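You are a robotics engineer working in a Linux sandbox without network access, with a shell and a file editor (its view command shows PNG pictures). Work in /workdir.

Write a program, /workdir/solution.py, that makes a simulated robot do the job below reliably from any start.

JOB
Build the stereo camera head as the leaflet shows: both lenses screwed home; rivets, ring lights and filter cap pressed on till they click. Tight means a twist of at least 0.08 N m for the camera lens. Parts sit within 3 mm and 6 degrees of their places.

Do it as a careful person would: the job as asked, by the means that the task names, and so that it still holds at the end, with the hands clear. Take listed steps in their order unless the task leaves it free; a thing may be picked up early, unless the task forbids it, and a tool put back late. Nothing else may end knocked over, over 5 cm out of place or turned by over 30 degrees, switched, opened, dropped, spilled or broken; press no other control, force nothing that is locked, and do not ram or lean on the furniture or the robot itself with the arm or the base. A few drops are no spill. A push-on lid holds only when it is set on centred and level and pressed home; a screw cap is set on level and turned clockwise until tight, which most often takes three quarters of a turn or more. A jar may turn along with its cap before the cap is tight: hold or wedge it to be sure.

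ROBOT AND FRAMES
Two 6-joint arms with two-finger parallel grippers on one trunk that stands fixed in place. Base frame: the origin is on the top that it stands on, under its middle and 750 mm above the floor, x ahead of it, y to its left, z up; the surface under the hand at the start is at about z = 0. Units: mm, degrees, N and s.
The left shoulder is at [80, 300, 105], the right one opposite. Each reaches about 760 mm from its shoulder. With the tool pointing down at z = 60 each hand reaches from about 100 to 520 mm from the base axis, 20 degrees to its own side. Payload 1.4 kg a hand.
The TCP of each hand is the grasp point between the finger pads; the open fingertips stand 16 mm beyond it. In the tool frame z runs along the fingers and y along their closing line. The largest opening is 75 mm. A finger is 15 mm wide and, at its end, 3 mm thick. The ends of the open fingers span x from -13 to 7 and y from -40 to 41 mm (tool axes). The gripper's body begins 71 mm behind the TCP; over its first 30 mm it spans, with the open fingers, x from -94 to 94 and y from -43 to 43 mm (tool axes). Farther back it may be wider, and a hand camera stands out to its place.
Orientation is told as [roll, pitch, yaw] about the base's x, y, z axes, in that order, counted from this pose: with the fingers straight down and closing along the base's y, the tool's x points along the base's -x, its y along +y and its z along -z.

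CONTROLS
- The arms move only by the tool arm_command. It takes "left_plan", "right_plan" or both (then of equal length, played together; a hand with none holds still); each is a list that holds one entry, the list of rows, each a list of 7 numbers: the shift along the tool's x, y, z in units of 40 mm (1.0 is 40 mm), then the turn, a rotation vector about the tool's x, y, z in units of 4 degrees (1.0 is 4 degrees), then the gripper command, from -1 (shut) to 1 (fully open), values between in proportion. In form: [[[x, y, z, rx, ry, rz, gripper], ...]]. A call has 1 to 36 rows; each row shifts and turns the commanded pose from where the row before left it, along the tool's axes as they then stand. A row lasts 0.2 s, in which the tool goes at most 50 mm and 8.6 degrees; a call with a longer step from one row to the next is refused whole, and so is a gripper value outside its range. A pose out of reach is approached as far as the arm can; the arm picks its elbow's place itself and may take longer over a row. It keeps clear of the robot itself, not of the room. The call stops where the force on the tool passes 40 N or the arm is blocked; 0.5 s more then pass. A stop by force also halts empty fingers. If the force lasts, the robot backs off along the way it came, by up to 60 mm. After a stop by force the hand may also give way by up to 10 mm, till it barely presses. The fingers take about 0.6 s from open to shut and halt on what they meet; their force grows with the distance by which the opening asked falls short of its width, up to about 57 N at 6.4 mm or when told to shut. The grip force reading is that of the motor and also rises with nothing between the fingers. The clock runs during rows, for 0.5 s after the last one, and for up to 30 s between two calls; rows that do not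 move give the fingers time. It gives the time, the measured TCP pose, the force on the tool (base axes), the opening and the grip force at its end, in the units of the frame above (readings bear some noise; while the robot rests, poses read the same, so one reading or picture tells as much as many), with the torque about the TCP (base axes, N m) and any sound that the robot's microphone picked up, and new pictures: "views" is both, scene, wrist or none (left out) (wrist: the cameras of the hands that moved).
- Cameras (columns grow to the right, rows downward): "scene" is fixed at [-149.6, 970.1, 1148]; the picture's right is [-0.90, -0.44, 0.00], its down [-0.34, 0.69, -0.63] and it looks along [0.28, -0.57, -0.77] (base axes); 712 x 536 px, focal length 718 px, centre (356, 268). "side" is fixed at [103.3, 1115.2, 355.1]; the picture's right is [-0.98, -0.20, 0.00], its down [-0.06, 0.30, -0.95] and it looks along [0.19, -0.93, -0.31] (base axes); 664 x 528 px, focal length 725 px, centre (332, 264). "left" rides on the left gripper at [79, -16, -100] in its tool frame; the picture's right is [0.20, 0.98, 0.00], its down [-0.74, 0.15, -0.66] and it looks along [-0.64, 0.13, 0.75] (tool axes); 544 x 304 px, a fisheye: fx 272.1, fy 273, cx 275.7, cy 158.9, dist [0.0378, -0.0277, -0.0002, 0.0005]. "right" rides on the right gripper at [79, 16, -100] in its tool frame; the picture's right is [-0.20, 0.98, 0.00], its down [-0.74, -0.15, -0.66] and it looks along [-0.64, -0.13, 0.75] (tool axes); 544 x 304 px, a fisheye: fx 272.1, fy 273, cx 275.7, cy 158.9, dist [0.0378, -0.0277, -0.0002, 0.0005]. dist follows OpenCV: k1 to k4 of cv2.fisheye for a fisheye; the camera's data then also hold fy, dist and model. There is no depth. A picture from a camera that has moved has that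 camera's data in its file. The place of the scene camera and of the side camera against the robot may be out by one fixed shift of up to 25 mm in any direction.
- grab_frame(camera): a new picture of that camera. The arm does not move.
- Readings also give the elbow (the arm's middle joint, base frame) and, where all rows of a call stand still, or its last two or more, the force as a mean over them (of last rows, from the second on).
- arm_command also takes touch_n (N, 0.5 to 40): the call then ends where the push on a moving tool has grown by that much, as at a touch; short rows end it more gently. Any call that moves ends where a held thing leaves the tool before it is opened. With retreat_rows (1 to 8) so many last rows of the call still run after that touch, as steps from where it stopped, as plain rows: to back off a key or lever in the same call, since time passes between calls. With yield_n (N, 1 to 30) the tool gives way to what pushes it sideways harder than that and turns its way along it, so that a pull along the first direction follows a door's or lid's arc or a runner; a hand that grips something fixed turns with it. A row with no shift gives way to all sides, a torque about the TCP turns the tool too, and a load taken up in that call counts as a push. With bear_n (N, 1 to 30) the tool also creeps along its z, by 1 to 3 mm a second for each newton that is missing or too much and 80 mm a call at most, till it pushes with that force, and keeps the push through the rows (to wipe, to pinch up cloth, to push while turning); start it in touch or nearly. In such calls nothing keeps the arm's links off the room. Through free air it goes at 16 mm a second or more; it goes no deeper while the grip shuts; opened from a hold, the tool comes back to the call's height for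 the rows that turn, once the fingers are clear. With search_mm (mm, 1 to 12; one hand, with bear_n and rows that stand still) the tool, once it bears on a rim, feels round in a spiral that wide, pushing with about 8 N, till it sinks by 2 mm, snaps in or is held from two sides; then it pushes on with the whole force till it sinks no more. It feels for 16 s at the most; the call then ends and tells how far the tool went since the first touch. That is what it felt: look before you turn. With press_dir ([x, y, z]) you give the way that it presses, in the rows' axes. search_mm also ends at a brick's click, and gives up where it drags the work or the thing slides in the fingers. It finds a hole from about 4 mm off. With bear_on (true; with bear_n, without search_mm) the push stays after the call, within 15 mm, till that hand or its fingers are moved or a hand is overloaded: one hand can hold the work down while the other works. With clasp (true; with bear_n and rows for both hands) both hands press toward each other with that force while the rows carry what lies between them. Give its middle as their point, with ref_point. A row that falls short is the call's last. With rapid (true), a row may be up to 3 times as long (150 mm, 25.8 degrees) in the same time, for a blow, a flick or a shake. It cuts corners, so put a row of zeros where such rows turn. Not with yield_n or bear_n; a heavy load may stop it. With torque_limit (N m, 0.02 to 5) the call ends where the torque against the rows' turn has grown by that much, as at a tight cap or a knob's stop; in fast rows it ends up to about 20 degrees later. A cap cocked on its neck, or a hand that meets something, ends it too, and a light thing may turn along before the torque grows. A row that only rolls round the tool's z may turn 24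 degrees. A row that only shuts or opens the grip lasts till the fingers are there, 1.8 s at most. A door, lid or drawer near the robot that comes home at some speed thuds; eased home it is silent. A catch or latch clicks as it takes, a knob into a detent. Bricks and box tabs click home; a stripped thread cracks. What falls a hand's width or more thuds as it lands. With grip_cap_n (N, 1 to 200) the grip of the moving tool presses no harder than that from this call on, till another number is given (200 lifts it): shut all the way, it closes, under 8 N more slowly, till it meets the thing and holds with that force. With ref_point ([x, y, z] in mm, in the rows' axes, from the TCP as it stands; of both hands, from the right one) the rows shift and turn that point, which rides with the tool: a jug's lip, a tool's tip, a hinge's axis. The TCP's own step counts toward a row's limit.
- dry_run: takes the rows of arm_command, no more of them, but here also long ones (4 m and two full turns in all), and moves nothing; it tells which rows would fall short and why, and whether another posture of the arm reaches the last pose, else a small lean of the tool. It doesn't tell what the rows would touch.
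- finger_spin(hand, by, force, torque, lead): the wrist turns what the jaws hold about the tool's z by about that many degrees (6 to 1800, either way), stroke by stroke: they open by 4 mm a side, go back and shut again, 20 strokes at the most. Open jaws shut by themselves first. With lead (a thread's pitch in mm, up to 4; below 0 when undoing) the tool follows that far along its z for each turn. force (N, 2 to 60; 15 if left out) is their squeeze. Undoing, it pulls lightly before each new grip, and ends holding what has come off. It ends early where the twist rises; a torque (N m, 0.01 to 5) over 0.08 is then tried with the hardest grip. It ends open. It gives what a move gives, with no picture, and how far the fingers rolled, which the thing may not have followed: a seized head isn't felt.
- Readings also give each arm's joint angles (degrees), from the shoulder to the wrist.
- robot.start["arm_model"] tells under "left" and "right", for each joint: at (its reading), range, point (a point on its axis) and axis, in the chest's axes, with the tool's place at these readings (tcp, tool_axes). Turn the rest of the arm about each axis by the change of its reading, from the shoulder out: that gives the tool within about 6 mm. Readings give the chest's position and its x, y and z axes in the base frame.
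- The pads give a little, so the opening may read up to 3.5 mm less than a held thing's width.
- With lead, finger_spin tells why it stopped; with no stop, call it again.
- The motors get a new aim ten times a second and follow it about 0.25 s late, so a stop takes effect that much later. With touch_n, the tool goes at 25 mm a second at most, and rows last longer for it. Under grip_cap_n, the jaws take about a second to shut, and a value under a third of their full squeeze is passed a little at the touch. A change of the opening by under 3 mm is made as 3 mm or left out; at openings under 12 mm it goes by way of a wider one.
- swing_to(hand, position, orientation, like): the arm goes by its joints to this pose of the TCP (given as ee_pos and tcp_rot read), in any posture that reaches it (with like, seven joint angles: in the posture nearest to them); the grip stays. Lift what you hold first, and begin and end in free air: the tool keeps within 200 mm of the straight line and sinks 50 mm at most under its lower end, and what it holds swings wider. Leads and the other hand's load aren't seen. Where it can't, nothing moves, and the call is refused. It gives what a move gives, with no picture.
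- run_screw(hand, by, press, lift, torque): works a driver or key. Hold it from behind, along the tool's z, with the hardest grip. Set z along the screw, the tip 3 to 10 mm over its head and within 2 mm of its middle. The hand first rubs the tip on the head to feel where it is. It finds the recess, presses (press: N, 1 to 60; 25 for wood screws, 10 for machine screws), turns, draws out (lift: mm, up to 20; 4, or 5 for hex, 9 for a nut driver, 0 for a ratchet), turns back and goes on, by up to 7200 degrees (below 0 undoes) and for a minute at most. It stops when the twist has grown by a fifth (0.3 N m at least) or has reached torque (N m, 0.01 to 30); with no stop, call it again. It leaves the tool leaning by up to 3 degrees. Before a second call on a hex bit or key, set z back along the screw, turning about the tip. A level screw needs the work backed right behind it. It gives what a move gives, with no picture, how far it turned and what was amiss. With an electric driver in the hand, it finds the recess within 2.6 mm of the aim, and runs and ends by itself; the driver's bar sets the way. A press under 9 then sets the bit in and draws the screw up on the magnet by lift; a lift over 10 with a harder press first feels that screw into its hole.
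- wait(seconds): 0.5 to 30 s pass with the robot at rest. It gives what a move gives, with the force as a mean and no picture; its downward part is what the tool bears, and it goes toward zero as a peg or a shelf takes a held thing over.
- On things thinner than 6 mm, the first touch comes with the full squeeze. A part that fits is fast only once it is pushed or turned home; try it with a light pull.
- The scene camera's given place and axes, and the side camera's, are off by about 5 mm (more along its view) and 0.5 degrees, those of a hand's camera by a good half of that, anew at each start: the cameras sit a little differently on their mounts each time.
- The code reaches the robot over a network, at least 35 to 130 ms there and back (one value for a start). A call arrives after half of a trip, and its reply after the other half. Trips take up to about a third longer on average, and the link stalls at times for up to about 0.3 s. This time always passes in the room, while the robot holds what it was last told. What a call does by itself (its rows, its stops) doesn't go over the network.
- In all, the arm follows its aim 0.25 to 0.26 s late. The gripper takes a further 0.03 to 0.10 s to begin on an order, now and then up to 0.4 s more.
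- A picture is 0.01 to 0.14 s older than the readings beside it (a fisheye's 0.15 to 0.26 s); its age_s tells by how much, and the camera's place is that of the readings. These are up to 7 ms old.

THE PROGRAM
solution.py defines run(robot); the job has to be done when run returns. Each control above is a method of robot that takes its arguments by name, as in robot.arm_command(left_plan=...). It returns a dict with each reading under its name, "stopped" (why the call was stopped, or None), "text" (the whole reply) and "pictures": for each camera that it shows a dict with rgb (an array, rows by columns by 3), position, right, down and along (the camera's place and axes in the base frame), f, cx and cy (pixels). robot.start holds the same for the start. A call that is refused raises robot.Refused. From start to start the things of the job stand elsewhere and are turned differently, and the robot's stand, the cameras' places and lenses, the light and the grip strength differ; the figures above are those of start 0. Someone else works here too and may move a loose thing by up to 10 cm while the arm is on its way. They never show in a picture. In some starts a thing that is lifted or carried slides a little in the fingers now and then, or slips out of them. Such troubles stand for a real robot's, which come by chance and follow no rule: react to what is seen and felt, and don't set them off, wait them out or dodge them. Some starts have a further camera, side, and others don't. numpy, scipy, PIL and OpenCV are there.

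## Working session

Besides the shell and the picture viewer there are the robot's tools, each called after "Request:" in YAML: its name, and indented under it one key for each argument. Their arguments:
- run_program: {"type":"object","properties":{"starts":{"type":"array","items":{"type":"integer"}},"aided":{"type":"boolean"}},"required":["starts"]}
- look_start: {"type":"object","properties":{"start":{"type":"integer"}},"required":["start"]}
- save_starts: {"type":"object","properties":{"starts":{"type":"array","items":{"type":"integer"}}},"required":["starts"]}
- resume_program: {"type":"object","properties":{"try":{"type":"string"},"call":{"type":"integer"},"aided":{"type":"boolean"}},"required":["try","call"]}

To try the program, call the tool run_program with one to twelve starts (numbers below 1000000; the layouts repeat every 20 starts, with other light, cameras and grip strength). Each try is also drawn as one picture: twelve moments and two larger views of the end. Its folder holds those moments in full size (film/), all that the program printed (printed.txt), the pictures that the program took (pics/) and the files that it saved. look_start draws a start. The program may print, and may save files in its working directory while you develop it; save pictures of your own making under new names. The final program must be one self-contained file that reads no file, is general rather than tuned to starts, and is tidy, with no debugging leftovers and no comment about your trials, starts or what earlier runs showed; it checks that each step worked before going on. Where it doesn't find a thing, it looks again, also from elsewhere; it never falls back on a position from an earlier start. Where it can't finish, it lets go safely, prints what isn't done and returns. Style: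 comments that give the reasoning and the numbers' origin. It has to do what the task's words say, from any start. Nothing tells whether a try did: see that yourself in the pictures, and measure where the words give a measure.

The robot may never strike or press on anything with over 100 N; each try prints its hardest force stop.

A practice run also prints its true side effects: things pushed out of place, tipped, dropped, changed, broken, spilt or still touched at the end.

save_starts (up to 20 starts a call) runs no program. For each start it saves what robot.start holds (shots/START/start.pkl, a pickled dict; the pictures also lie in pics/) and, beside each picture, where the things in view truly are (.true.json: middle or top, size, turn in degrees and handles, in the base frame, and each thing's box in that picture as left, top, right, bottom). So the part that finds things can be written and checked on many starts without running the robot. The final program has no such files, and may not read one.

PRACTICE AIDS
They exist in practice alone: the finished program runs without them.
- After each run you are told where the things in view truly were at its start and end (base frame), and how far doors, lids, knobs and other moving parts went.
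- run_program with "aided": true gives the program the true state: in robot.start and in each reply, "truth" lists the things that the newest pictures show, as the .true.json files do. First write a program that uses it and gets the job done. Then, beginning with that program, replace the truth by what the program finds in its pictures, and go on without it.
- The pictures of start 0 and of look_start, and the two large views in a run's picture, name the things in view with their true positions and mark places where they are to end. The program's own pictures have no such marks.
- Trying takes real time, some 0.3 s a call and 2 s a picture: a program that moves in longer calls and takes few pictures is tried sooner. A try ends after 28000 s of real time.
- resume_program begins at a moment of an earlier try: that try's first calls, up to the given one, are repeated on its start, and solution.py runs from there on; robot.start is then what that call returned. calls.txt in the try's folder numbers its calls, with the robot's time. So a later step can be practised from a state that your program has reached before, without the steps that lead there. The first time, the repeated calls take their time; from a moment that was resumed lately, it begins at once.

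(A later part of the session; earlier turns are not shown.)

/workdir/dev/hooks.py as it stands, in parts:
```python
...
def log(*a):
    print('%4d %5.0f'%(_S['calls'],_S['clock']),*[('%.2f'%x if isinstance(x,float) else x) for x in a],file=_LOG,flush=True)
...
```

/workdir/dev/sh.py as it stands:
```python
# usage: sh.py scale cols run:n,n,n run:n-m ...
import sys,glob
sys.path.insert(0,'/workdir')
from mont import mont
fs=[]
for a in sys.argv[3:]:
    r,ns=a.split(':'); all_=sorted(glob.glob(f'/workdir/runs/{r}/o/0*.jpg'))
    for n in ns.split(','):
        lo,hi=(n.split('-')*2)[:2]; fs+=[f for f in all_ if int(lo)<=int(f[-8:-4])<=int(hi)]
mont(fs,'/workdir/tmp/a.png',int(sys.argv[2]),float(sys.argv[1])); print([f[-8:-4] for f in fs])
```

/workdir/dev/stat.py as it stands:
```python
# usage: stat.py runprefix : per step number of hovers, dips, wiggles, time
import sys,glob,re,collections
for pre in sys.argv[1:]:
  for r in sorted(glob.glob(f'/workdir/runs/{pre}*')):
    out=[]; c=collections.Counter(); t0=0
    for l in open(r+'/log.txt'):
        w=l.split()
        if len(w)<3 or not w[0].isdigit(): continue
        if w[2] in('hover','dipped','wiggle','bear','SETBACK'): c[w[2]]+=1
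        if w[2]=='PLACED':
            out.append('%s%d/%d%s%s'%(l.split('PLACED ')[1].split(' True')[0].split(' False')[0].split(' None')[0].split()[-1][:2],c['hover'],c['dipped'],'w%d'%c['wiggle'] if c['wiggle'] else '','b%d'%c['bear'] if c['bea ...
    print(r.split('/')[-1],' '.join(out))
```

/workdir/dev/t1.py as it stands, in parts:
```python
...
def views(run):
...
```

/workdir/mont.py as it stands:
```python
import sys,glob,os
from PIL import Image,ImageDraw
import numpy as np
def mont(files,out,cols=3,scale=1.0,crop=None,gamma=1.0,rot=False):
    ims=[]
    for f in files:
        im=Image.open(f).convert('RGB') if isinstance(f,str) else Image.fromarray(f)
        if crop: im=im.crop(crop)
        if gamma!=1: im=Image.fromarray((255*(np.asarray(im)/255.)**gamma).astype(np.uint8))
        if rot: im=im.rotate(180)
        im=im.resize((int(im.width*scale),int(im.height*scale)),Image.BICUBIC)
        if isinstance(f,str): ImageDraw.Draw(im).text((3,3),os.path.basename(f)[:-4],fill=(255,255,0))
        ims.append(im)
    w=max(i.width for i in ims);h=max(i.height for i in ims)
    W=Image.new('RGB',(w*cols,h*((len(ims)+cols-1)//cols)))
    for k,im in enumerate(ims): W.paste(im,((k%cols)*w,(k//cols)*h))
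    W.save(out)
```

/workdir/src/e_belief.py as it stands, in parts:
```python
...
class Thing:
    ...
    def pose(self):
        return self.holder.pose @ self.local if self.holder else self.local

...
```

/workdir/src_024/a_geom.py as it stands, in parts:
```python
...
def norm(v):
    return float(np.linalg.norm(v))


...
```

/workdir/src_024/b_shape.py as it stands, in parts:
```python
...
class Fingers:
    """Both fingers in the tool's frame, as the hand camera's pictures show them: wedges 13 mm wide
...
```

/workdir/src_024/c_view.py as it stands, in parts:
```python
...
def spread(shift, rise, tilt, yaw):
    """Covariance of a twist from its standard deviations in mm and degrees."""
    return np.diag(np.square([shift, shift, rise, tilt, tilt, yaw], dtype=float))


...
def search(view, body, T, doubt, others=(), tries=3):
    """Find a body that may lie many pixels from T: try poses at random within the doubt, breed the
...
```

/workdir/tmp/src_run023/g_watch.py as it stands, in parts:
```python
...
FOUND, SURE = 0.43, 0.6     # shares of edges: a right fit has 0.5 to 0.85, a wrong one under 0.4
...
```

```bash
cd /workdir; for s in 50 55 69 52 54 40 42 43 44 45 46 47; do echo "== $s"; grep -E 'SETBACK|LOST|CONFIRM|TURNED|stopped|pop|refused|lookout' runs/025_start$s/log.txt | cut -c1-190; done; python dev/stat.py 025 | tail -30
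```

```text
== 50
 152   228 CONFIRM sensor board False
 158   236 CONFIRM sensor board True
 636  1091 SETBACK the filter cap doesn't sit right
== 55
  20    29     TURNED 0.40 0.57 [  3.16   1.24  -0.01  -0.2   -0.28 118.86]
 757  1320 CONFIRM ring light True
== 69
 214   340 CONFIRM lens mount False
 217   343     TURNED 0.62 0.79 [-0.11  0.01  0.13  0.08  0.13 49.84]
 229   359 CONFIRM lens mount True
== 52
  23    33     TURNED 0.63 0.78 [-0.08 -0.01 -0.02  0.14  0.31 93.58]
== 54
 132   199 CONFIRM sensor board True
== 40
== 42
 688  1186 SETBACK the ring light has slid in the fingers
 693  1200   !! arm_command stopped in row 1 (right hand): the force on the tool passed its limit at 40 N (the readings are from after the stop); the commanded pose is now the measured one s
 694  1201 LOST ring light [ 157.69 -468.71    0.  ]
 703  1210 CONFIRM ring light True
== 43
 211   322 LOST lens mount [353.81 424.11   0.59]
 211   322 SETBACK the lens mount isn't where it was
 245   370 CONFIRM lens mount True
 791  1380 SETBACK the filter cap won't go in
== 44
 483   801   !! arm_command  heard: pop
 486   804 SETBACK the rivet doesn't sit right
== 45
 283   456 SETBACK the fingers don't get round the face plate
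 284   458 SETBACK the face plate is out of reach
 285   459 SETBACK the face plate is out of reach
 286   460 SETBACK the face plate is out of reach
 287   461 SETBACK the face plate is out of reach
== 46
  23    34     TURNED 0.57 0.79 [ -0.07   0.1   -0.11   0.11   0.27 110.33]
 437   741 SETBACK the rivet won't go in
 439   744 SETBACK the right arm fell short
 545   951 SETBACK the rivet won't go in
 547   954 SETBACK the right arm fell short
 916  1664 SETBACK the filter cap doesn't sit right
== 47
025_start40 bo2/1 bo2/2 mo2/1 mo1/1 pr2/1 pl1/1 ri2/1b3 ri3/1w6b3 ri2/1b2 ri3/1w3b3 le3/1 le1/1 ca2/1b2 li1/1b4 li4/3w2b4
025_start42 bo3/1 bo1/1 mo2/1 mo2/1 pr2/1 pl2/1 ri4/2w3b3 ri2/1b3 ri2/1b2 ri2/1b3 le3/1 le3/1 ca3/1b1 li2/1b4 li7/2b4
025_start43 bo1/1 bo2/1 mo2/1 mo2/1 pr3/1 pl3/1w2 ri15/6w20b3 ri2/1w6b3 ri2/1b2 ri3/1b3 le2/1 le2/1 ca22/10b5 li1/1b4 li1/1b4
025_start44 bo1/1 bo1/1 mo2/1 mo2/1 pr4/4 pl3/1 ri13/7w72b3 ri3/1b3 ri0/0b3 ri2/1b3 ri6/2b3 le3/1 le2/1 ca4/2b2 li3/1b4 li2/1b4
025_start45 bo2/1 bo3/1 mo2/1 mo3/2 pr4/2
025_start46 bo4/3 bo2/1 mo6/5 mo4/2 pr4/3 pl3/1w1 ri42/17w40b3 ri1/1w6b3 ri3/1b3 ri5/2b3 le2/1 le3/1 ca3/1b6 ca0/0b2 li2/1b4 li3/1w3b4
025_start47 bo1/1 bo2/1 mo2/1 mo2/2 pr2/1 pl2/1 ri2/1b3 ri3/2w15b3 ri6/3w12b3 ri2/1b3 le2/1 le2/1 ca2/1b2 li1/1b4 li1/1b4
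025_start50 bo3/2 bo1/1 mo3/1 mo2/1 pr4/2 pl4/2w7 ri3/1b3 ri4/2b2 ri3/1b3 ri2/1b3 le2/1 le2/1 ca2/1b6 ca0/0b2 li2/1b4 li1/1b4
025_start52 bo2/1 bo1/1 mo2/1 mo2/1 pr4/2 pl4/2w20 ri2/1b3 ri2/1b3 ri2/1b2 ri2/1b2 le3/1 le2/1 ca2/1b6 li2/1b5 li2/1b4
025_start54 bo2/1 bo1/1 mo1/1 mo2/1 pr1/1 pl4/2w10 ri12/5w2b2 ri3/1w3b3 ri3/1b3 ri3/1b2 le2/1 le3/1 ca2/1b2 li2/2b4 li4/2b4
025_start55 bo2/1 bo1/1 mo2/1 mo3/1 pr2/1 pl4/2w1 ri2/1w6b2 ri6/3w8b4 ri6/2b3 ri2/1b3 le4/2 le1/1 ca6/2b2 li9/6b4 li1/1b4
025_start69 bo2/1 bo2/1 mo2/1 mo2/1 pr2/1 pl2/1w1 ri2/1b2 ri2/1w12b3 ri3/1b3 ri2/1b2 le3/1 le2/1 ca1/1b2 li2/1b5 li2/1b4
```

```bash
cd /workdir && grep -v -E ' share |head pan' runs/025_start45/log.txt | tail -32 | cut -c1-200;  grep -E 'grasp face plate' runs/02[345]*/log.txt | awk '{print $1,$7,$8,$9,$10}' | tr '\n' ';'
```

```text
 270   431 PLACED dot projector True [-0.3  -0.08  0.04  0.48 -0.15  0.48] 18.34
 270   431 STATE before 5 wall 1091.42 cpu 27.62
 270   431 grasp face plate 23.35 0 97.37 0.87
 279   450 at grasp [-0.79 -1.4  -1.82  0.13 -0.14  0.08]
 281   453 at grasp [-0.42 -1.8  -0.79 -0.16 -0.02  0.14]
 283   456     stray 0.44 [ 0.32 -0.23 -0.61 -3.52 -0.29 -1.68]
 283   456 at grasp [ 1.12 -0.71 -4.16  0.61 -3.69 -1.18]
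 283   456 SETBACK the fingers don't get round the face plate
 284   458 grasp face plate 1025.77 0 95.99 3.46
 284   458 SETBACK the face plate is out of reach
 285   459 grasp face plate 1025.77 0 95.99 3.46
 285   459 SETBACK the face plate is out of reach
 286   460 grasp face plate 1025.77 0 95.99 3.46
 286   460 SETBACK the face plate is out of reach
 287   461 grasp face plate 1025.77 0 95.99 3.46
 287   461 SETBACK the face plate is out of reach
 287   461 Traceback (most recent call last):
  File "solution.py", line 2058, in run
    job.prepare(); job.assemble(); log('ALL DONE'); print('ALL DONE')
                   ~~~~~~~~~~~~^^
  File "solution.py", line 1967, in assemble
    self.attempt(self.fit, step)
    ~~~~~~~~~~~~^^^^^^^^^^^^^^^^
  File "solution.py", line 1951, in attempt
    return action(*arguments)
  File "solution.py", line 1907, in fit
    self.pick(arm, part, self.best_grasp(arm, part))
                         ~~~~~~~~~~~~~~~^^^^^^^^^^^
  File "solution.py", line 1434, in best_grasp
    raise Setback(f"the {thing.kind.name} is out of reach")
<run_path>.Setback: the face plate is out of reach

runs/023_start20/log.txt: 14.66 0 74.08 0.84;runs/023_start21/log.txt: 27.43 0 87.80 0.49;runs/023_start21/log.txt: 1.66 0 -30.07 0.83;runs/023_start22/log.txt: 23.63 0 86.50 3.54;runs/023_start23/log.txt: 76.97 0 -57.39 0.76;runs/023_start23/log.txt: 1.71 0 -29.88 0.42;runs/023_start24/log.txt: 28.39 0 91.72 0.48;runs/023_start25/log.txt: 23.41 0 98.82 1.00;runs/023_start26/log.txt: 43.13 0 121.09 3.69;runs/023_start26/log.txt: 1.58 0 -30.17 0.30;runs/023_start27/log.txt: 30.34 0 89.72 7.67;runs/023_start27/log.txt: 31.66 0 -90.05 0.66;runs/023_start28/log.txt: 11.45 0 59.64 6.93;runs/023_start29/log.txt: 50.27 0 97.33 0.74;runs/024_start30/log.txt: 34.17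 0 98.90 0.63;runs/024_start31/log.txt: 27.43 0 80.78 7.21;runs/024_start31/log.txt: 31.77 0 -90.43 0.40;runs/024_start32/log.txt: 14.17 0 71.78 3.62;runs/024_start33/log.txt: 26.35 0 91.35 1.06;runs/024_start34/log.txt: 22.81 0 90.05 7.41;runs/024_start34/log.txt: 39.42 0 -90.06 0.41;runs/024_start35/log.txt: 32.05 0 100.60 0.72;runs/024_start35/log.txt: 31.86 0 100.59 0.68;runs/024_start36/log.txt: 0.57 0 45.36 3.25;runs/024_start36/log.txt: 1.60 0 -29.91 0.34;runs/024_start37/log.txt: 12.94 0 81.54 7.03;runs/024_start37/log.txt: 31.04 0 -89.79 0.32;runs/024_start38/log.txt: 43.02 0 104.69 4.22;runs/024_start38/log.txt: 29.79 0 -90.19 0.76;runs/024_start39/log.txt: 25.96 0 95.88 0.98;runs/024_start39/log.txt: 31.34 0 -90.10 0.08;runs/024_start39/log.txt: 31.80 0 -91.41 1.54;runs/024_start41/log.txt: 27.45 0 87.77 0.40;runs/024_start41/log.txt: 1.55 0 -30.15 1.06;runs/024_start49/log.txt: 50.76 0 97.28 0.61;runs/025_start40/log.txt: 14.70 0 73.89 0.89;runs/025_start42/log.txt: 31.07 0 86.78 3.54;runs/025_start43/log.txt: 54.77 0 -57.38 0.64;runs/025_start43/log.txt: 1.61 0 -30.17 0.38;runs/025_start44/log.txt: 35.12 0 92.37 0.40;runs/025_start45/log.txt: 23.35 0 97.37 0.87;runs/025_start45/log.txt: 1025.77 0 95.99 3.46;runs/025_start45/log.txt: 1025.77 0 95.99 3.46;runs/025_start45/log.txt: 1025.77 0 95.99 3.46;runs/025_start45/log.txt: 1025.77 0 95.99 3.46;runs/025_start46/log.txt: 70.57 0 121.14 3.57;runs/025_start46/log.txt: 1.43 0 -30.38 0.22;runs/025_start47/log.txt: 30.29 0 89.89 7.64;runs/025_start47/log.txt: 31.86 0 -90.54 0.44;runs/025_start50/log.txt: 34.18 0 98.91 0.67;runs/025_start52/log.txt: 14.07 0 71.78 3.76;runs/025_start54/log.txt: 22.94 0 91.72 7.54;runs/025_start54/log.txt: 33.92 0 -90.35 0.48;runs/025_start55/log.txt: 55.15 0 100.60 0.77;runs/025_start69/log.txt: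 38.80 0 97.21 0.30;runs/025_start69/log.txt: 2.02 0 -30.22 0.74;
```

```bash
cd /workdir && python dev/sh.py 0.75 2 025_start45:273-283; grep -E '^ *(27[0-9]|28[0-4]) ' runs/025_start45/log.txt | cut -c1-170 | grep -v ' \. '
```

```text
['0274', '0276', '0279', '0281', '0283']
 270   431     housing share 0.70 n 438 tint 0.91 0.91 [ 0.41  0.78  0.14  0.04 -0.33  0.05]
 270   431     dot projector share 0.64 n 91 tint 0.69 0.91 [-0.05 -0.38  0.    0.54  0.81  0.59]
 270   431 PLACED dot projector True [-0.3  -0.08  0.04  0.48 -0.15  0.48] 18.34
 270   431 STATE before 5 wall 1091.42 cpu 27.62
 270   431 grasp face plate 23.35 0 97.37 0.87
 274   444     face plate share 0.74 n 229 tint 0.97 0.85 [ 0.91  0.74  1.32 -0.11 -0.33 -0.39]
 276   445     face plate share 0.77 n 230 tint 0.97 0.87 [ 1.58 -0.88  0.55 -0.19  0.01 -0.41]
 279   450     face plate share 0.77 n 221 tint 0.97 0.85 [-0.51 -1.1   0.5  -0.22 -0.09 -0.31]
 279   450 at grasp [-0.79 -1.4  -1.82  0.13 -0.14  0.08]
 281   453     face plate share 0.78 n 221 tint 0.97 0.86 [-1.07 -1.48  0.25 -0.29 -0.22  0.06]
 281   453 at grasp [-0.42 -1.8  -0.79 -0.16 -0.02  0.14]
 283   456     stray 0.44 [ 0.32 -0.23 -0.61 -3.52 -0.29 -1.68]
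 283   456     face plate share 0.78 n 220 tint 0.97 0.95 [-1.37 -2.01 -3.71 -3.74  0.27 -1.24]
 283   456 at grasp [ 1.12 -0.71 -4.16  0.61 -3.69 -1.18]
 283   456 SETBACK the fingers don't get round the face plate
 284   458 grasp face plate 1025.77 0 95.99 3.46
 284   458 SETBACK the face plate is out of reach
```

View /workdir/tmp/a.png

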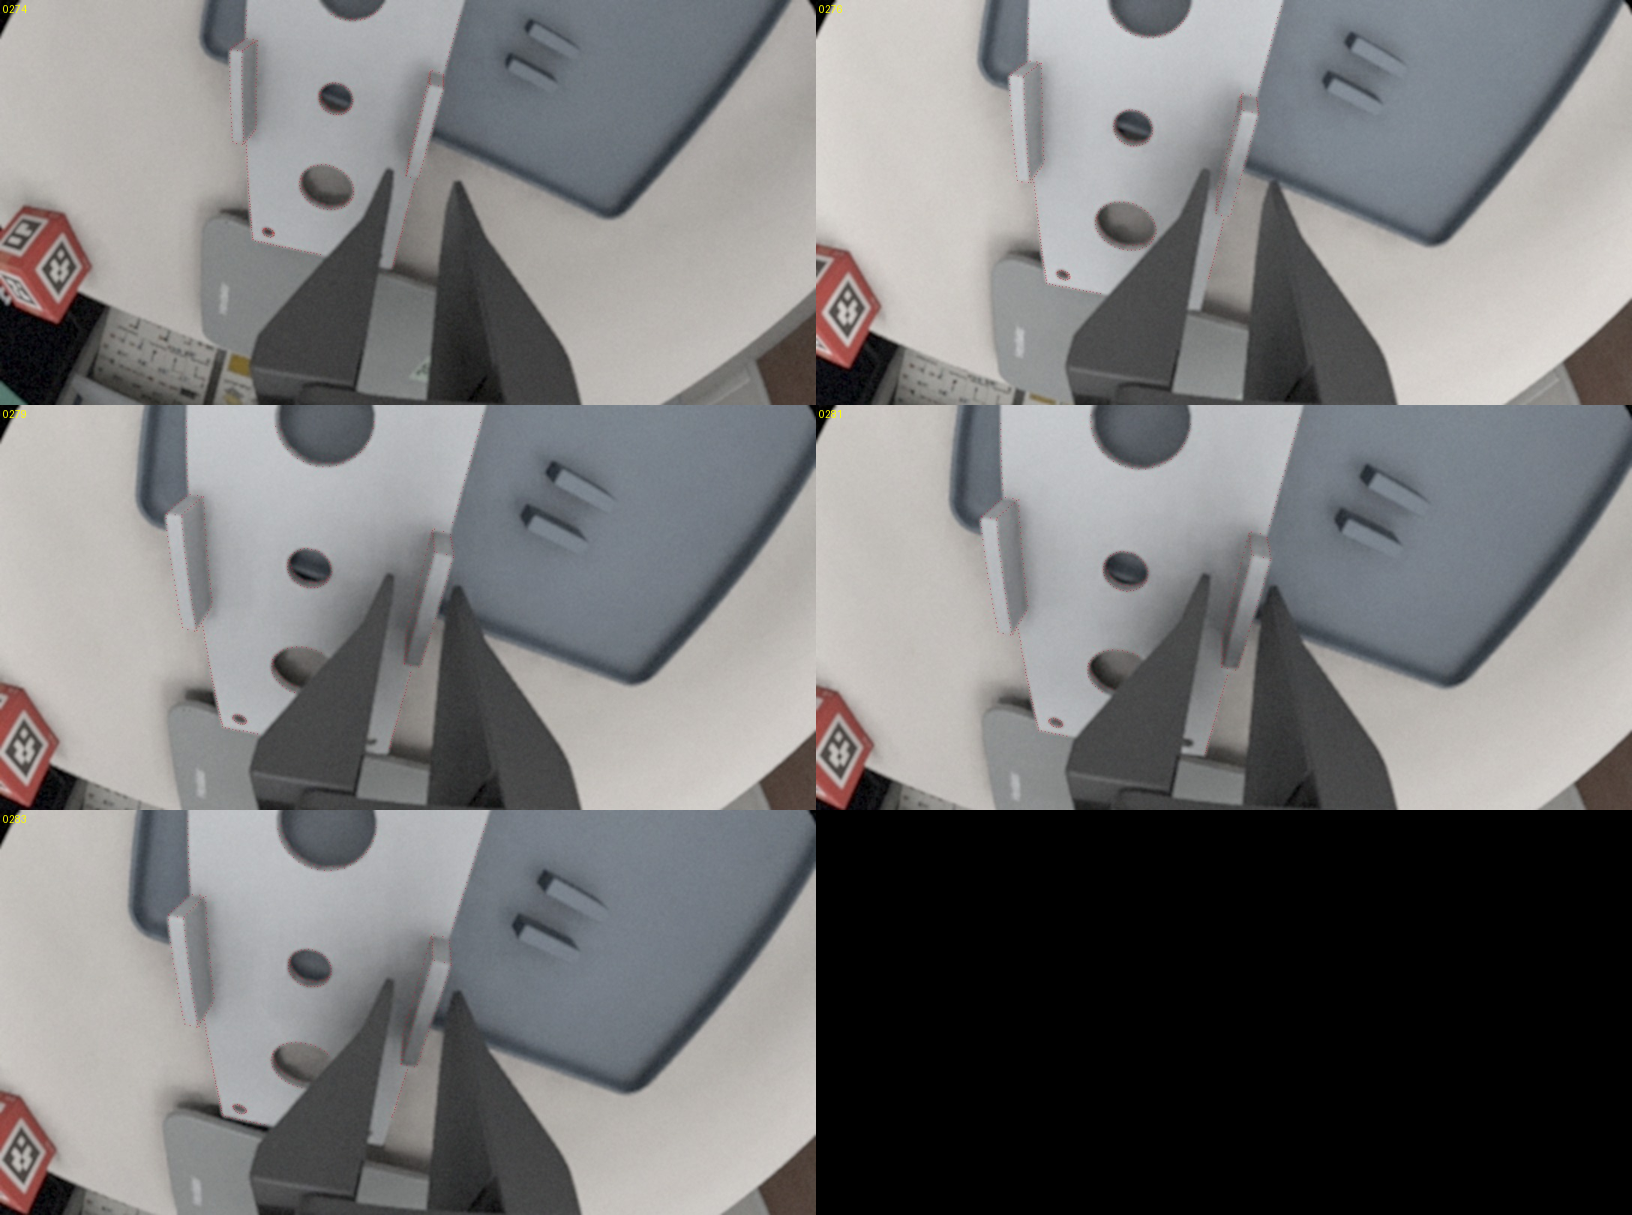

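```bash
cd /workdir && cat > dev/t8.py <<'E'
import sys; args=sys.argv[1:]; sys.argv=sys.argv[:1]
exec(open('/workdir/dev/t1.py').read().split("if __name__")[0])
for run in args:
    out={}
    for n,v,d in views(run):
        if n>480 or any(h for _,_,h,_ in d['things']): continue
        w=d['width']; key=int(w//10)*10
        if len(out.get(key,[]))>=6: continue
        v.blind[:256]=False; v.blind[:4]=True; v.camera=d['mount']
        f=search(v,Fingers(w),np.eye(4),spread(2,2,0.05,0.05))
        if f.share>0.6: out.setdefault(key,[]).append(f.pose[:3,3])
    print(run,{k:np.median(x,0).round(1).tolist() for k,x in sorted(out.items())})
E
python dev/t8.py 025_start45 025_start50 025_start40 024_start30
python - <<'E'
import glob,re,json,numpy as np
N={'housing':'camera housing','rivet':'push rivet','lens':'camera lens'}
for f in sorted(glob.glob('/workdir/runs/02[345]_*/log.txt')):
    s=int(f.split('start')[1].split('/')[0]); T=[]
    for g in glob.glob(f'/workdir/shots/{s%20}/pics/*.true.json'): T+=json.load(open(g))['things']
    for l in open(f):
        m=re.search(r'^ *(\d+) +(\d+) FOUND ([a-z ]+) \[([^\]]+)\]',l)
        if m and int(m[1])<330:
            p=np.array(m[4].split(),float); c=[np.linalg.norm(p[:2]-t['centre'][:2]) for t in T if t['name']==N.get(m[3],m[3])]
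            if c and min(c)>30: print(s,m[1],m[3],p.round(),round(min(c)))
E
```

```text
025_start45 {10: [0.1, -0.2, 0.8], 30: [-0.0, -0.1, 0.7], 50: [0.1, -0.1, 0.2], 70: [-0.0, -0.0, 0.0]}
025_start50 {10: [-0.3, -0.0, 0.7], 20: [-0.0, -0.1, 0.7], 30: [0.1, -0.1, 0.2], 40: [-0.1, 0.0, 0.7], 50: [0.0, -0.0, -0.0], 70: [0.0, -0.0, -0.2]}
025_start40 {10: [-0.1, 0.1, 0.6], 20: [0.0, 0.1, 0.4], 30: [0.2, 0.0, -0.0], 40: [-0.0, 0.1, 0.3], 50: [-0.0, 0.0, 0.3], 70: [0.0, 0.0, -0.1]}
024_start30 {10: [0.1, -0.1, 0.5], 20: [0.0, 0.0, 0.7], 30: [0.2, -0.2, 0.0], 50: [-0.0, -0.0, 0.2], 70: [-0.0, -0.0, -0.1]}
23 174 lens mount [321. 381.   4.] 85
29 171 lens mount [-75. -59.   4.] 483
36 91 housing [257. 123.   0.] 68
39 284 face plate [256. 217.   1.] 324
43 29 lens mount [349. 423.   4.] 116
45 17 housing [323. 192.  -0.] 36
54 32 dot projector [220. 678.   4.] 32
69 23 lens mount [390. 361.   4.] 152
```

```bash
cd /workdir && grep -v -E ' share |head pan' runs/025_start42/log.txt | awk '$1>=672 && $1<=716' | cut -c1-250; sed -n '689,695p' runs/025_start42/calls.txt | cut -c1-200
```

```text
 675  1160 hover 1.03 [-0.48  1.29  6.1   0.34 -0.1  -0.08]
 676  1162 dipped [-0.73  1.36  5.41 -0.9   0.17 -0.18] [0.9, 0.07, 19.24]
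 680  1170 hover 2.35 [-0.96 -1.46  5.88  0.24  0.13 -0.02]
 684  1178 hover 4.33 [-1.2  -3.61  5.21 -0.47 -0.03 -0.01]
 688  1186 SETBACK the ring light has slid in the fingers
 693  1200   !! arm_command stopped in row 1 (right hand): the force on the tool passed its limit at 40 N (the readings are from after the stop); the commanded pose is now the measured one stops so far: 1, the hardest at 40 N|stopped in row 1 (right 
 694  1201   !! arm_command  stops so far: 1, the hardest at 40 N
 694  1201 LOST ring light [ 157.69 -468.71    0.  ]
 695  1203   !! arm_command  stops so far: 1, the hardest at 40 N
 696  1204   !! swing_to  stops so far: 1, the hardest at 40 N
 697  1204   !! arm_command  stops so far: 1, the hardest at 40 N
 698  1206   !! arm_command  stops so far: 1, the hardest at 40 N
 699  1207   !! swing_to  stops so far: 1, the hardest at 40 N
 700  1207 FOUND ring light [ 159.42 -474.84    1.69] 0.00 0.98
 701  1209   !! arm_command  stops so far: 1, the hardest at 40 N
 702  1210   !! swing_to  stops so far: 1, the hardest at 40 N
 703  1210 CONFIRM ring light True
 703  1210 grasp ring light 0.26 0 -59.99 1.22
 704  1213   !! arm_command  stops so far: 1, the hardest at 40 N
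 705  1213   !! swing_to  stops so far: 1, the hardest at 40 N
 707  1215   !! arm_command  stops so far: 1, the hardest at 40 N
 709  1218   !! arm_command  stops so far: 1, the hardest at 40 N
 710  1218 at grasp [-0.12  0.35 -0.41  0.15 -0.07 -0.06]
 711  1219   !! arm_command  stops so far: 1, the hardest at 40 N
 711  1219 gripped 46.40 54.20
 712  1221   !! arm_command  stops so far: 1, the hardest at 40 N
 713  1221 in hand [-0.22  0.35 19.37] 0.88
 713  1221 seat cost 3.43 58.17
 714  1228   !! arm_command  stops so far: 1, the hardest at 40 N
 715  1228   !! swing_to  stops so far: 1, the hardest at 40 N
 716  1228 STATE over 14 wall 3772.84 cpu 67.24
689 1194.9 s arm_command
690 1195.7 s swing_to
691 1197.4 s arm_command
692 1199.0 s arm_command
693 1199.8 s arm_command
694 1201.4 s arm_command
695 1202.7 s arm_command
```

```bash
cd /workdir && grep -v -E ' share |head pan' runs/025_start46/log.txt | awk '$1>=335 && $1<=610' | cut -c1-150 | grep -v wiggle
```

```text
 335   553 dipped [ 0.3  -0.76  1.04  0.02  0.34 -0.21] [-0.44, 2.33, 3.57]
 338   558 sunk 40.80 [-0.67 -1.06  1.48 -0.4  -0.24  0.04] level 43.77 [1.28, -1.0, 0.84]
 339   558 seen [-0.49 -1.4   1.27 -0.5  -0.44 -0.29]
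 343   563 PLACED face plate True [-0.49 -0.84  0.35 -0.44  0.08 -0.27] 42.65
 343   563 STATE before 6 wall 1418.86 cpu 35.81
 343   563 grasp rivet 0.11 0 0.00 0.18
 353   580 at grasp [ 0.15 -0.94 -0.27  0.05  0.28  0.04]
 354   582 gripped 13.30 57.00
 356   583 in hand [ 0.28 -0.25 37.99] 1.74
 356   583 seat cost 31.14 -9.37
 359   589 STATE over 6 wall 1479.09 cpu 37.03
 363   597 hover 0.95 [-0.75  0.08  2.26  0.01  0.   -0.2 ]
 365   600 hover 0.40 [-0.06  0.06  2.42 -0.02 -0.1  -0.02]
 366   603 dipped [-0.11  0.2  -1.19 -0.45  0.29  0.03] [0.29, -0.17, 0.25]
 369   608 hover 0.51 [ 0.42 -0.23  2.13  0.25  0.31 -0.18]
 373   616 hover 0.67 [-0.26 -0.1   2.47  0.12  0.15 -0.02]
 377   625 hover 1.58 [-1.23 -0.45  1.83 -0.14 -0.13  0.03]
 378   627 dipped [-1.72  0.    0.3  -0.23 -0.02  0.24] [-0.69, -0.85, 1.34]
 380   630 hover 0.37 [ 0.37 -0.6   2.03  0.13 -0.1   0.16]
 381   632 dipped [ 0.2  -1.07 -1.06 -0.33  0.19  0.21] [-0.3, -0.96, 0.13]
 385   640 hover 0.79 [-0.17  0.12  1.79 -0.08 -0.01 -0.1 ]
 389   648 hover 0.25 [ 0.24  0.9   1.71 -0.2  -0.03  0.12]
 390   651 dipped [-0.4   0.88 -3.04 -0.91  0.5   0.21] [-0.72, -0.76, -0.43]
 391   652 sunk 36.50 [-0.41  0.46 12.44  0.24 -0.42  0.07] level 42.23 [1.51, 1.51, 4.38]
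 408   681 hover 2.82 [ 0.49 -2.8   1.91 -0.18  0.2  -0.72]
 410   684 hover 0.29 [-0.41 -0.06  2.4   0.43  0.17 -0.22]
 411   687 dipped [ 0.49 -0.08 -1.18  0.03  0.33  0.22] [-0.27, -0.32, 0.64]
 415   695 hover 1.21 [-0.32 -0.75  0.6  -0.4   0.13  0.09]
 419   703 hover 0.88 [ 0.18 -0.81  0.04 -0.11  0.23  0.12]
 423   712 hover 2.35 [-0.39 -2.01  0.93 -0.25  0.27 -0.02]
 424   714 dipped [-0.36 -2.02  0.52 -0.46  0.2  -0.  ] [-0.43, -0.96, 2.99]
 428   722 hover 3.22 [-2.98 -1.26  1.25 -0.21  0.22 -0.1 ]
 432   730 hover 3.10 [-2.54 -1.75  0.84 -0.29  0.1  -0.11]
 436   739 hover 3.70 [-2.49 -2.6   0.84 -0.16  0.22 -0.12]
 437   741 dipped [-2.54 -2.85  0.65 -0.27  0.14 -0.12] [-0.04, -0.45, 2.66]
 437   741 SETBACK the rivet won't go in
 438   742 seat cost 30.69 -8.40
 439   744 SETBACK the right arm fell short
 442   747 seat cost 30.69 -8.40
 445   749 STATE over 6 wall 2001.77 cpu 44.96
 449   758 hover 0.76 [ 0.78 -0.29  2.38  0.23  0.08 -0.06]
 452   763 hover 0.13 [ 0.2   0.05  1.45  0.1  -0.14  0.11]
 453   766 dipped [-0.22  0.6  -0.6  -0.18  0.01  0.24] [0.01, -0.99, 0.59]
 457   774 hover 0.72 [ 0.34  0.97  2.07  0.25 -0.1  -0.25]
 461   782 hover 0.68 [-0.29 -0.15  2.26 -0.18 -0.    0.13]
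 465   790 hover 0.45 [ 0.54  0.18  0.92 -0.12 -0.07  0.12]
 466   793 dipped [ 0.62  0.07 -1.01 -0.32 -0.03  0.14] [-0.19, -0.36, 0.31]
 470   800 hover 1.40 [-0.92 -0.97  1.35 -0.19 -0.13  0.01]
 474   809 hover 1.27 [-0.35 -1.41  1.3  -0.15 -0.15  0.1 ]
 478   817 hover 1.17 [-0.34 -1.05  2.45  0.04  0.03  0.04]
 479   820 dipped [-0.78 -1.23  0.64 -0.4   0.41  0.09] [-1.32, -1.49, 1.47]
 483   828 hover 0.57 [-0.19  0.61  1.9   0.21  0.09 -0.09]
 487   836 hover 1.28 [-0.   -0.57  1.55  0.04  0.3  -0.15]
 491   844 hover 0.62 [ 0.65  0.19  2.6   0.19  0.08 -0.15]
 492   847 dipped [ 0.59 -0.61 -2.36 -0.66  0.51  0.13] [-0.29, -0.58, 0.22]
 493   848 sunk 36.50 [-0.53  1.21 12.46  0.83 -0.85  0.06] level 42.25 [-0.01, 1.82, 3.18]
 510   878 hover 3.88 [-4.09  0.62  0.81 -0.2   0.47  1.02]
 514   886 hover 2.77 [-2.37 -2.16  0.34 -0.75 -0.01 -0.36]
 518   895 hover 5.06 [-4.42 -3.16  0.74 -0.49  0.29 -0.14]
 519   897 dipped [-5.12 -3.63 -0.19 -0.6   0.3   0.27] [1.14, 1.38, 4.26]
 523   905 hover 4.51 [-2.71 -3.12  0.21 -0.4   0.36  0.11]
 527   913 hover 5.67 [-3.9  -3.41  0.63 -0.47  0.32  0.17]
 531   922 hover 6.62 [-3.89 -4.87  0.39 -0.25  0.62 -0.06]
 532   924 dipped [-4.76 -5.49  0.01 -0.29  0.42  0.23] [0.77, 0.46, 3.94]
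 536   932 hover 6.35 [-4.76 -4.22  0.44 -0.56  0.27  0.05]
 540   940 hover 7.00 [-6.1  -3.55  0.77 -0.23  0.48 -0.02]
 544   948 hover 7.09 [-6.2  -3.68  0.37 -0.16  0.16  0.25]
 545   951 dipped [-6.54 -3.37 -0.05  0.19 -0.11  0.51] [1.24, 0.39, 4.22]
 545   951 SETBACK the rivet won't go in
 546   952 seat cost 30.71 -8.53
 547   954 SETBACK the right arm fell short
 550   957 seat cost 30.71 -8.53
 553   959 STATE over 6 wall 2712.34 cpu 54.93
 557   968 hover 1.39 [ 1.39 -0.45  1.55  0.   -0.3  -0.1 ]
 561   976 hover 1.30 [0.43 1.48 1.74 0.   0.27 0.02]
 565   984 hover 0.59 [ 0.23 -0.42  1.48 -0.16 -0.17  0.19]
 566   987 dipped [ 0.34 -0.28 -1.81 -0.62  0.1   0.24] [-0.54, -0.75, -0.29]
 567   989 sunk 36.50 [ 1.09 -0.07 12.37  0.42 -0.27 -0.06] level 42.18 [1.0, 0.79, 3.74]
 584  1018 hover 2.47 [ 2.37 -1.04  2.35  0.22  0.15 -0.65]
 586  1021 hover 0.12 [0.38 0.22 2.9  0.01 0.13 0.13]
 587  1023 dipped [ 0.31 -0.68 -1.12 -0.65  0.43  0.39] [-0.57, -0.46, 0.51]
 591  1031 hover 0.47 [ 0.69  0.31  2.9   0.1   0.2  -0.  ]
 592  1033 dipped [ 0.33  0.33 -2.34 -0.55  0.6   0.17] [-0.44, -0.59, -0.11]
 593  1035 sunk 36.50 [ 0.85  0.69 12.49  0.37 -0.56 -0.06] level 42.30 [0.64, 1.91, 3.38]
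 599  1045 sunk 30.30 [ 1.07  0.41  2.25  0.4  -0.36 -0.05] level 32.06 [-1.03, -2.0, 0.45]
 600  1045 seen [-0.1   0.45  2.17  0.44 -0.39  0.23]
 601  1047 bear 8 [ 1.9   0.14  0.86  0.01 -0.53  0.25] [-0.87, -0.83, 7.76]
 602  1049 bear 12 [ 1.58  0.44  0.46  0.02 -0.52  0.25] [-0.09, -0.81, 11.97]
 603  1051   !! arm_command  heard: snap
 603  1051 bear 16 [ 1.88 -0.07 -0.86 -0.18 -0.49  0.17] [-1.58, -0.77, 17.17]
 607  1055 PLACED rivet True [ 0.21  0.14  0.   -0.02 -0.13  0.  ] 29.80
 607  1055 STATE before 7 wall 3072.02 cpu 58.85
 607  1055 grasp rivet 3.35 0 20.00 0.19
```

```bash
cd /workdir && ls runs/025_start46 runs/025_start46/o | head -20; head -5 runs/025_start46/calls.txt; grep -v -E ' share |head pan' runs/025_start46/log.txt | awk '$1>=390 && $1<=410' | cut -c1-150; python dev/sh.py 0.6 3 025_start46:365,377,408,423,432,436,531,544,553
```

```text
runs/025_start46:
calls.txt
film
film.png
log.txt
o
pics
printed.txt
solution.py

runs/025_start46/o:
0017.jpg
0017.pkl
0020.jpg
0020.pkl
0023.jpg
0023.pkl
0026.jpg
0026.pkl
0029.jpg
1 0.8 s arm_command
2 1.6 s swing_to
3 4.9 s arm_command
4 5.7 s swing_to
5 5.8 s grab_frame
 390   651 dipped [-0.4   0.88 -3.04 -0.91  0.5   0.21] [-0.72, -0.76, -0.43]
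 391   652 sunk 36.50 [-0.41  0.46 12.44  0.24 -0.42  0.07] level 42.23 [1.51, 1.51, 4.38]
 392   654 wiggle 0 [ 0.93 -0.61 12.08  0.42 -1.06  0.03] [-0.15, 0.83, 3.18]
 393   656 wiggle 1 [-1.82  2.58 12.8   1.43 -1.13  0.26] [-0.01, -0.34, 0.2]
 394   657 wiggle 2 [-1.13 -1.1  12.14  1.13 -1.6   0.26] [1.26, 2.48, 2.66]
 395   659 wiggle 3 [ 0.35  4.09 12.75  2.54 -2.25  0.26] [-0.23, -0.95, 1.12]
 396   660 wiggle 4 [-0.84  0.76 12.21  2.22 -2.29  0.37] [1.97, 2.17, 3.27]
 397   662 wiggle 5 [ 2.19  2.37 12.12  3.18 -3.18  0.1 ] [-0.61, -0.48, 3.1]
 398   664 wiggle 6 [-3.27  0.27 12.47  3.18 -2.56  0.51] [3.64, 2.41, 3.62]
 399   665 wiggle 7 [ 1.28  0.75 12.16  3.71 -3.58  0.26] [-1.27, 0.67, 2.27]
 400   667 wiggle 8 [-3.96  2.79 12.86  4.25 -2.84  0.74] [1.78, 0.49, 0.07]
 401   668 wiggle 9 [ 0.63  0.19 12.    4.   -3.62  0.45] [-0.08, 2.34, 3.04]
 402   670 wiggle 10 [-3.42  4.65 12.69  5.18 -3.3   0.79] [1.67, -1.26, 2.87]
 403   672 wiggle 11 [-1.94  0.2  12.09  4.59 -3.71  0.82] [1.41, 2.4, 2.93]
 408   681 hover 2.82 [ 0.49 -2.8   1.91 -0.18  0.2  -0.72]
 410   684 hover 0.29 [-0.41 -0.06  2.4   0.43  0.17 -0.22]
['0365', '0377', '0408', '0423', '0432', '0436', '0531', '0544', '0553']
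```

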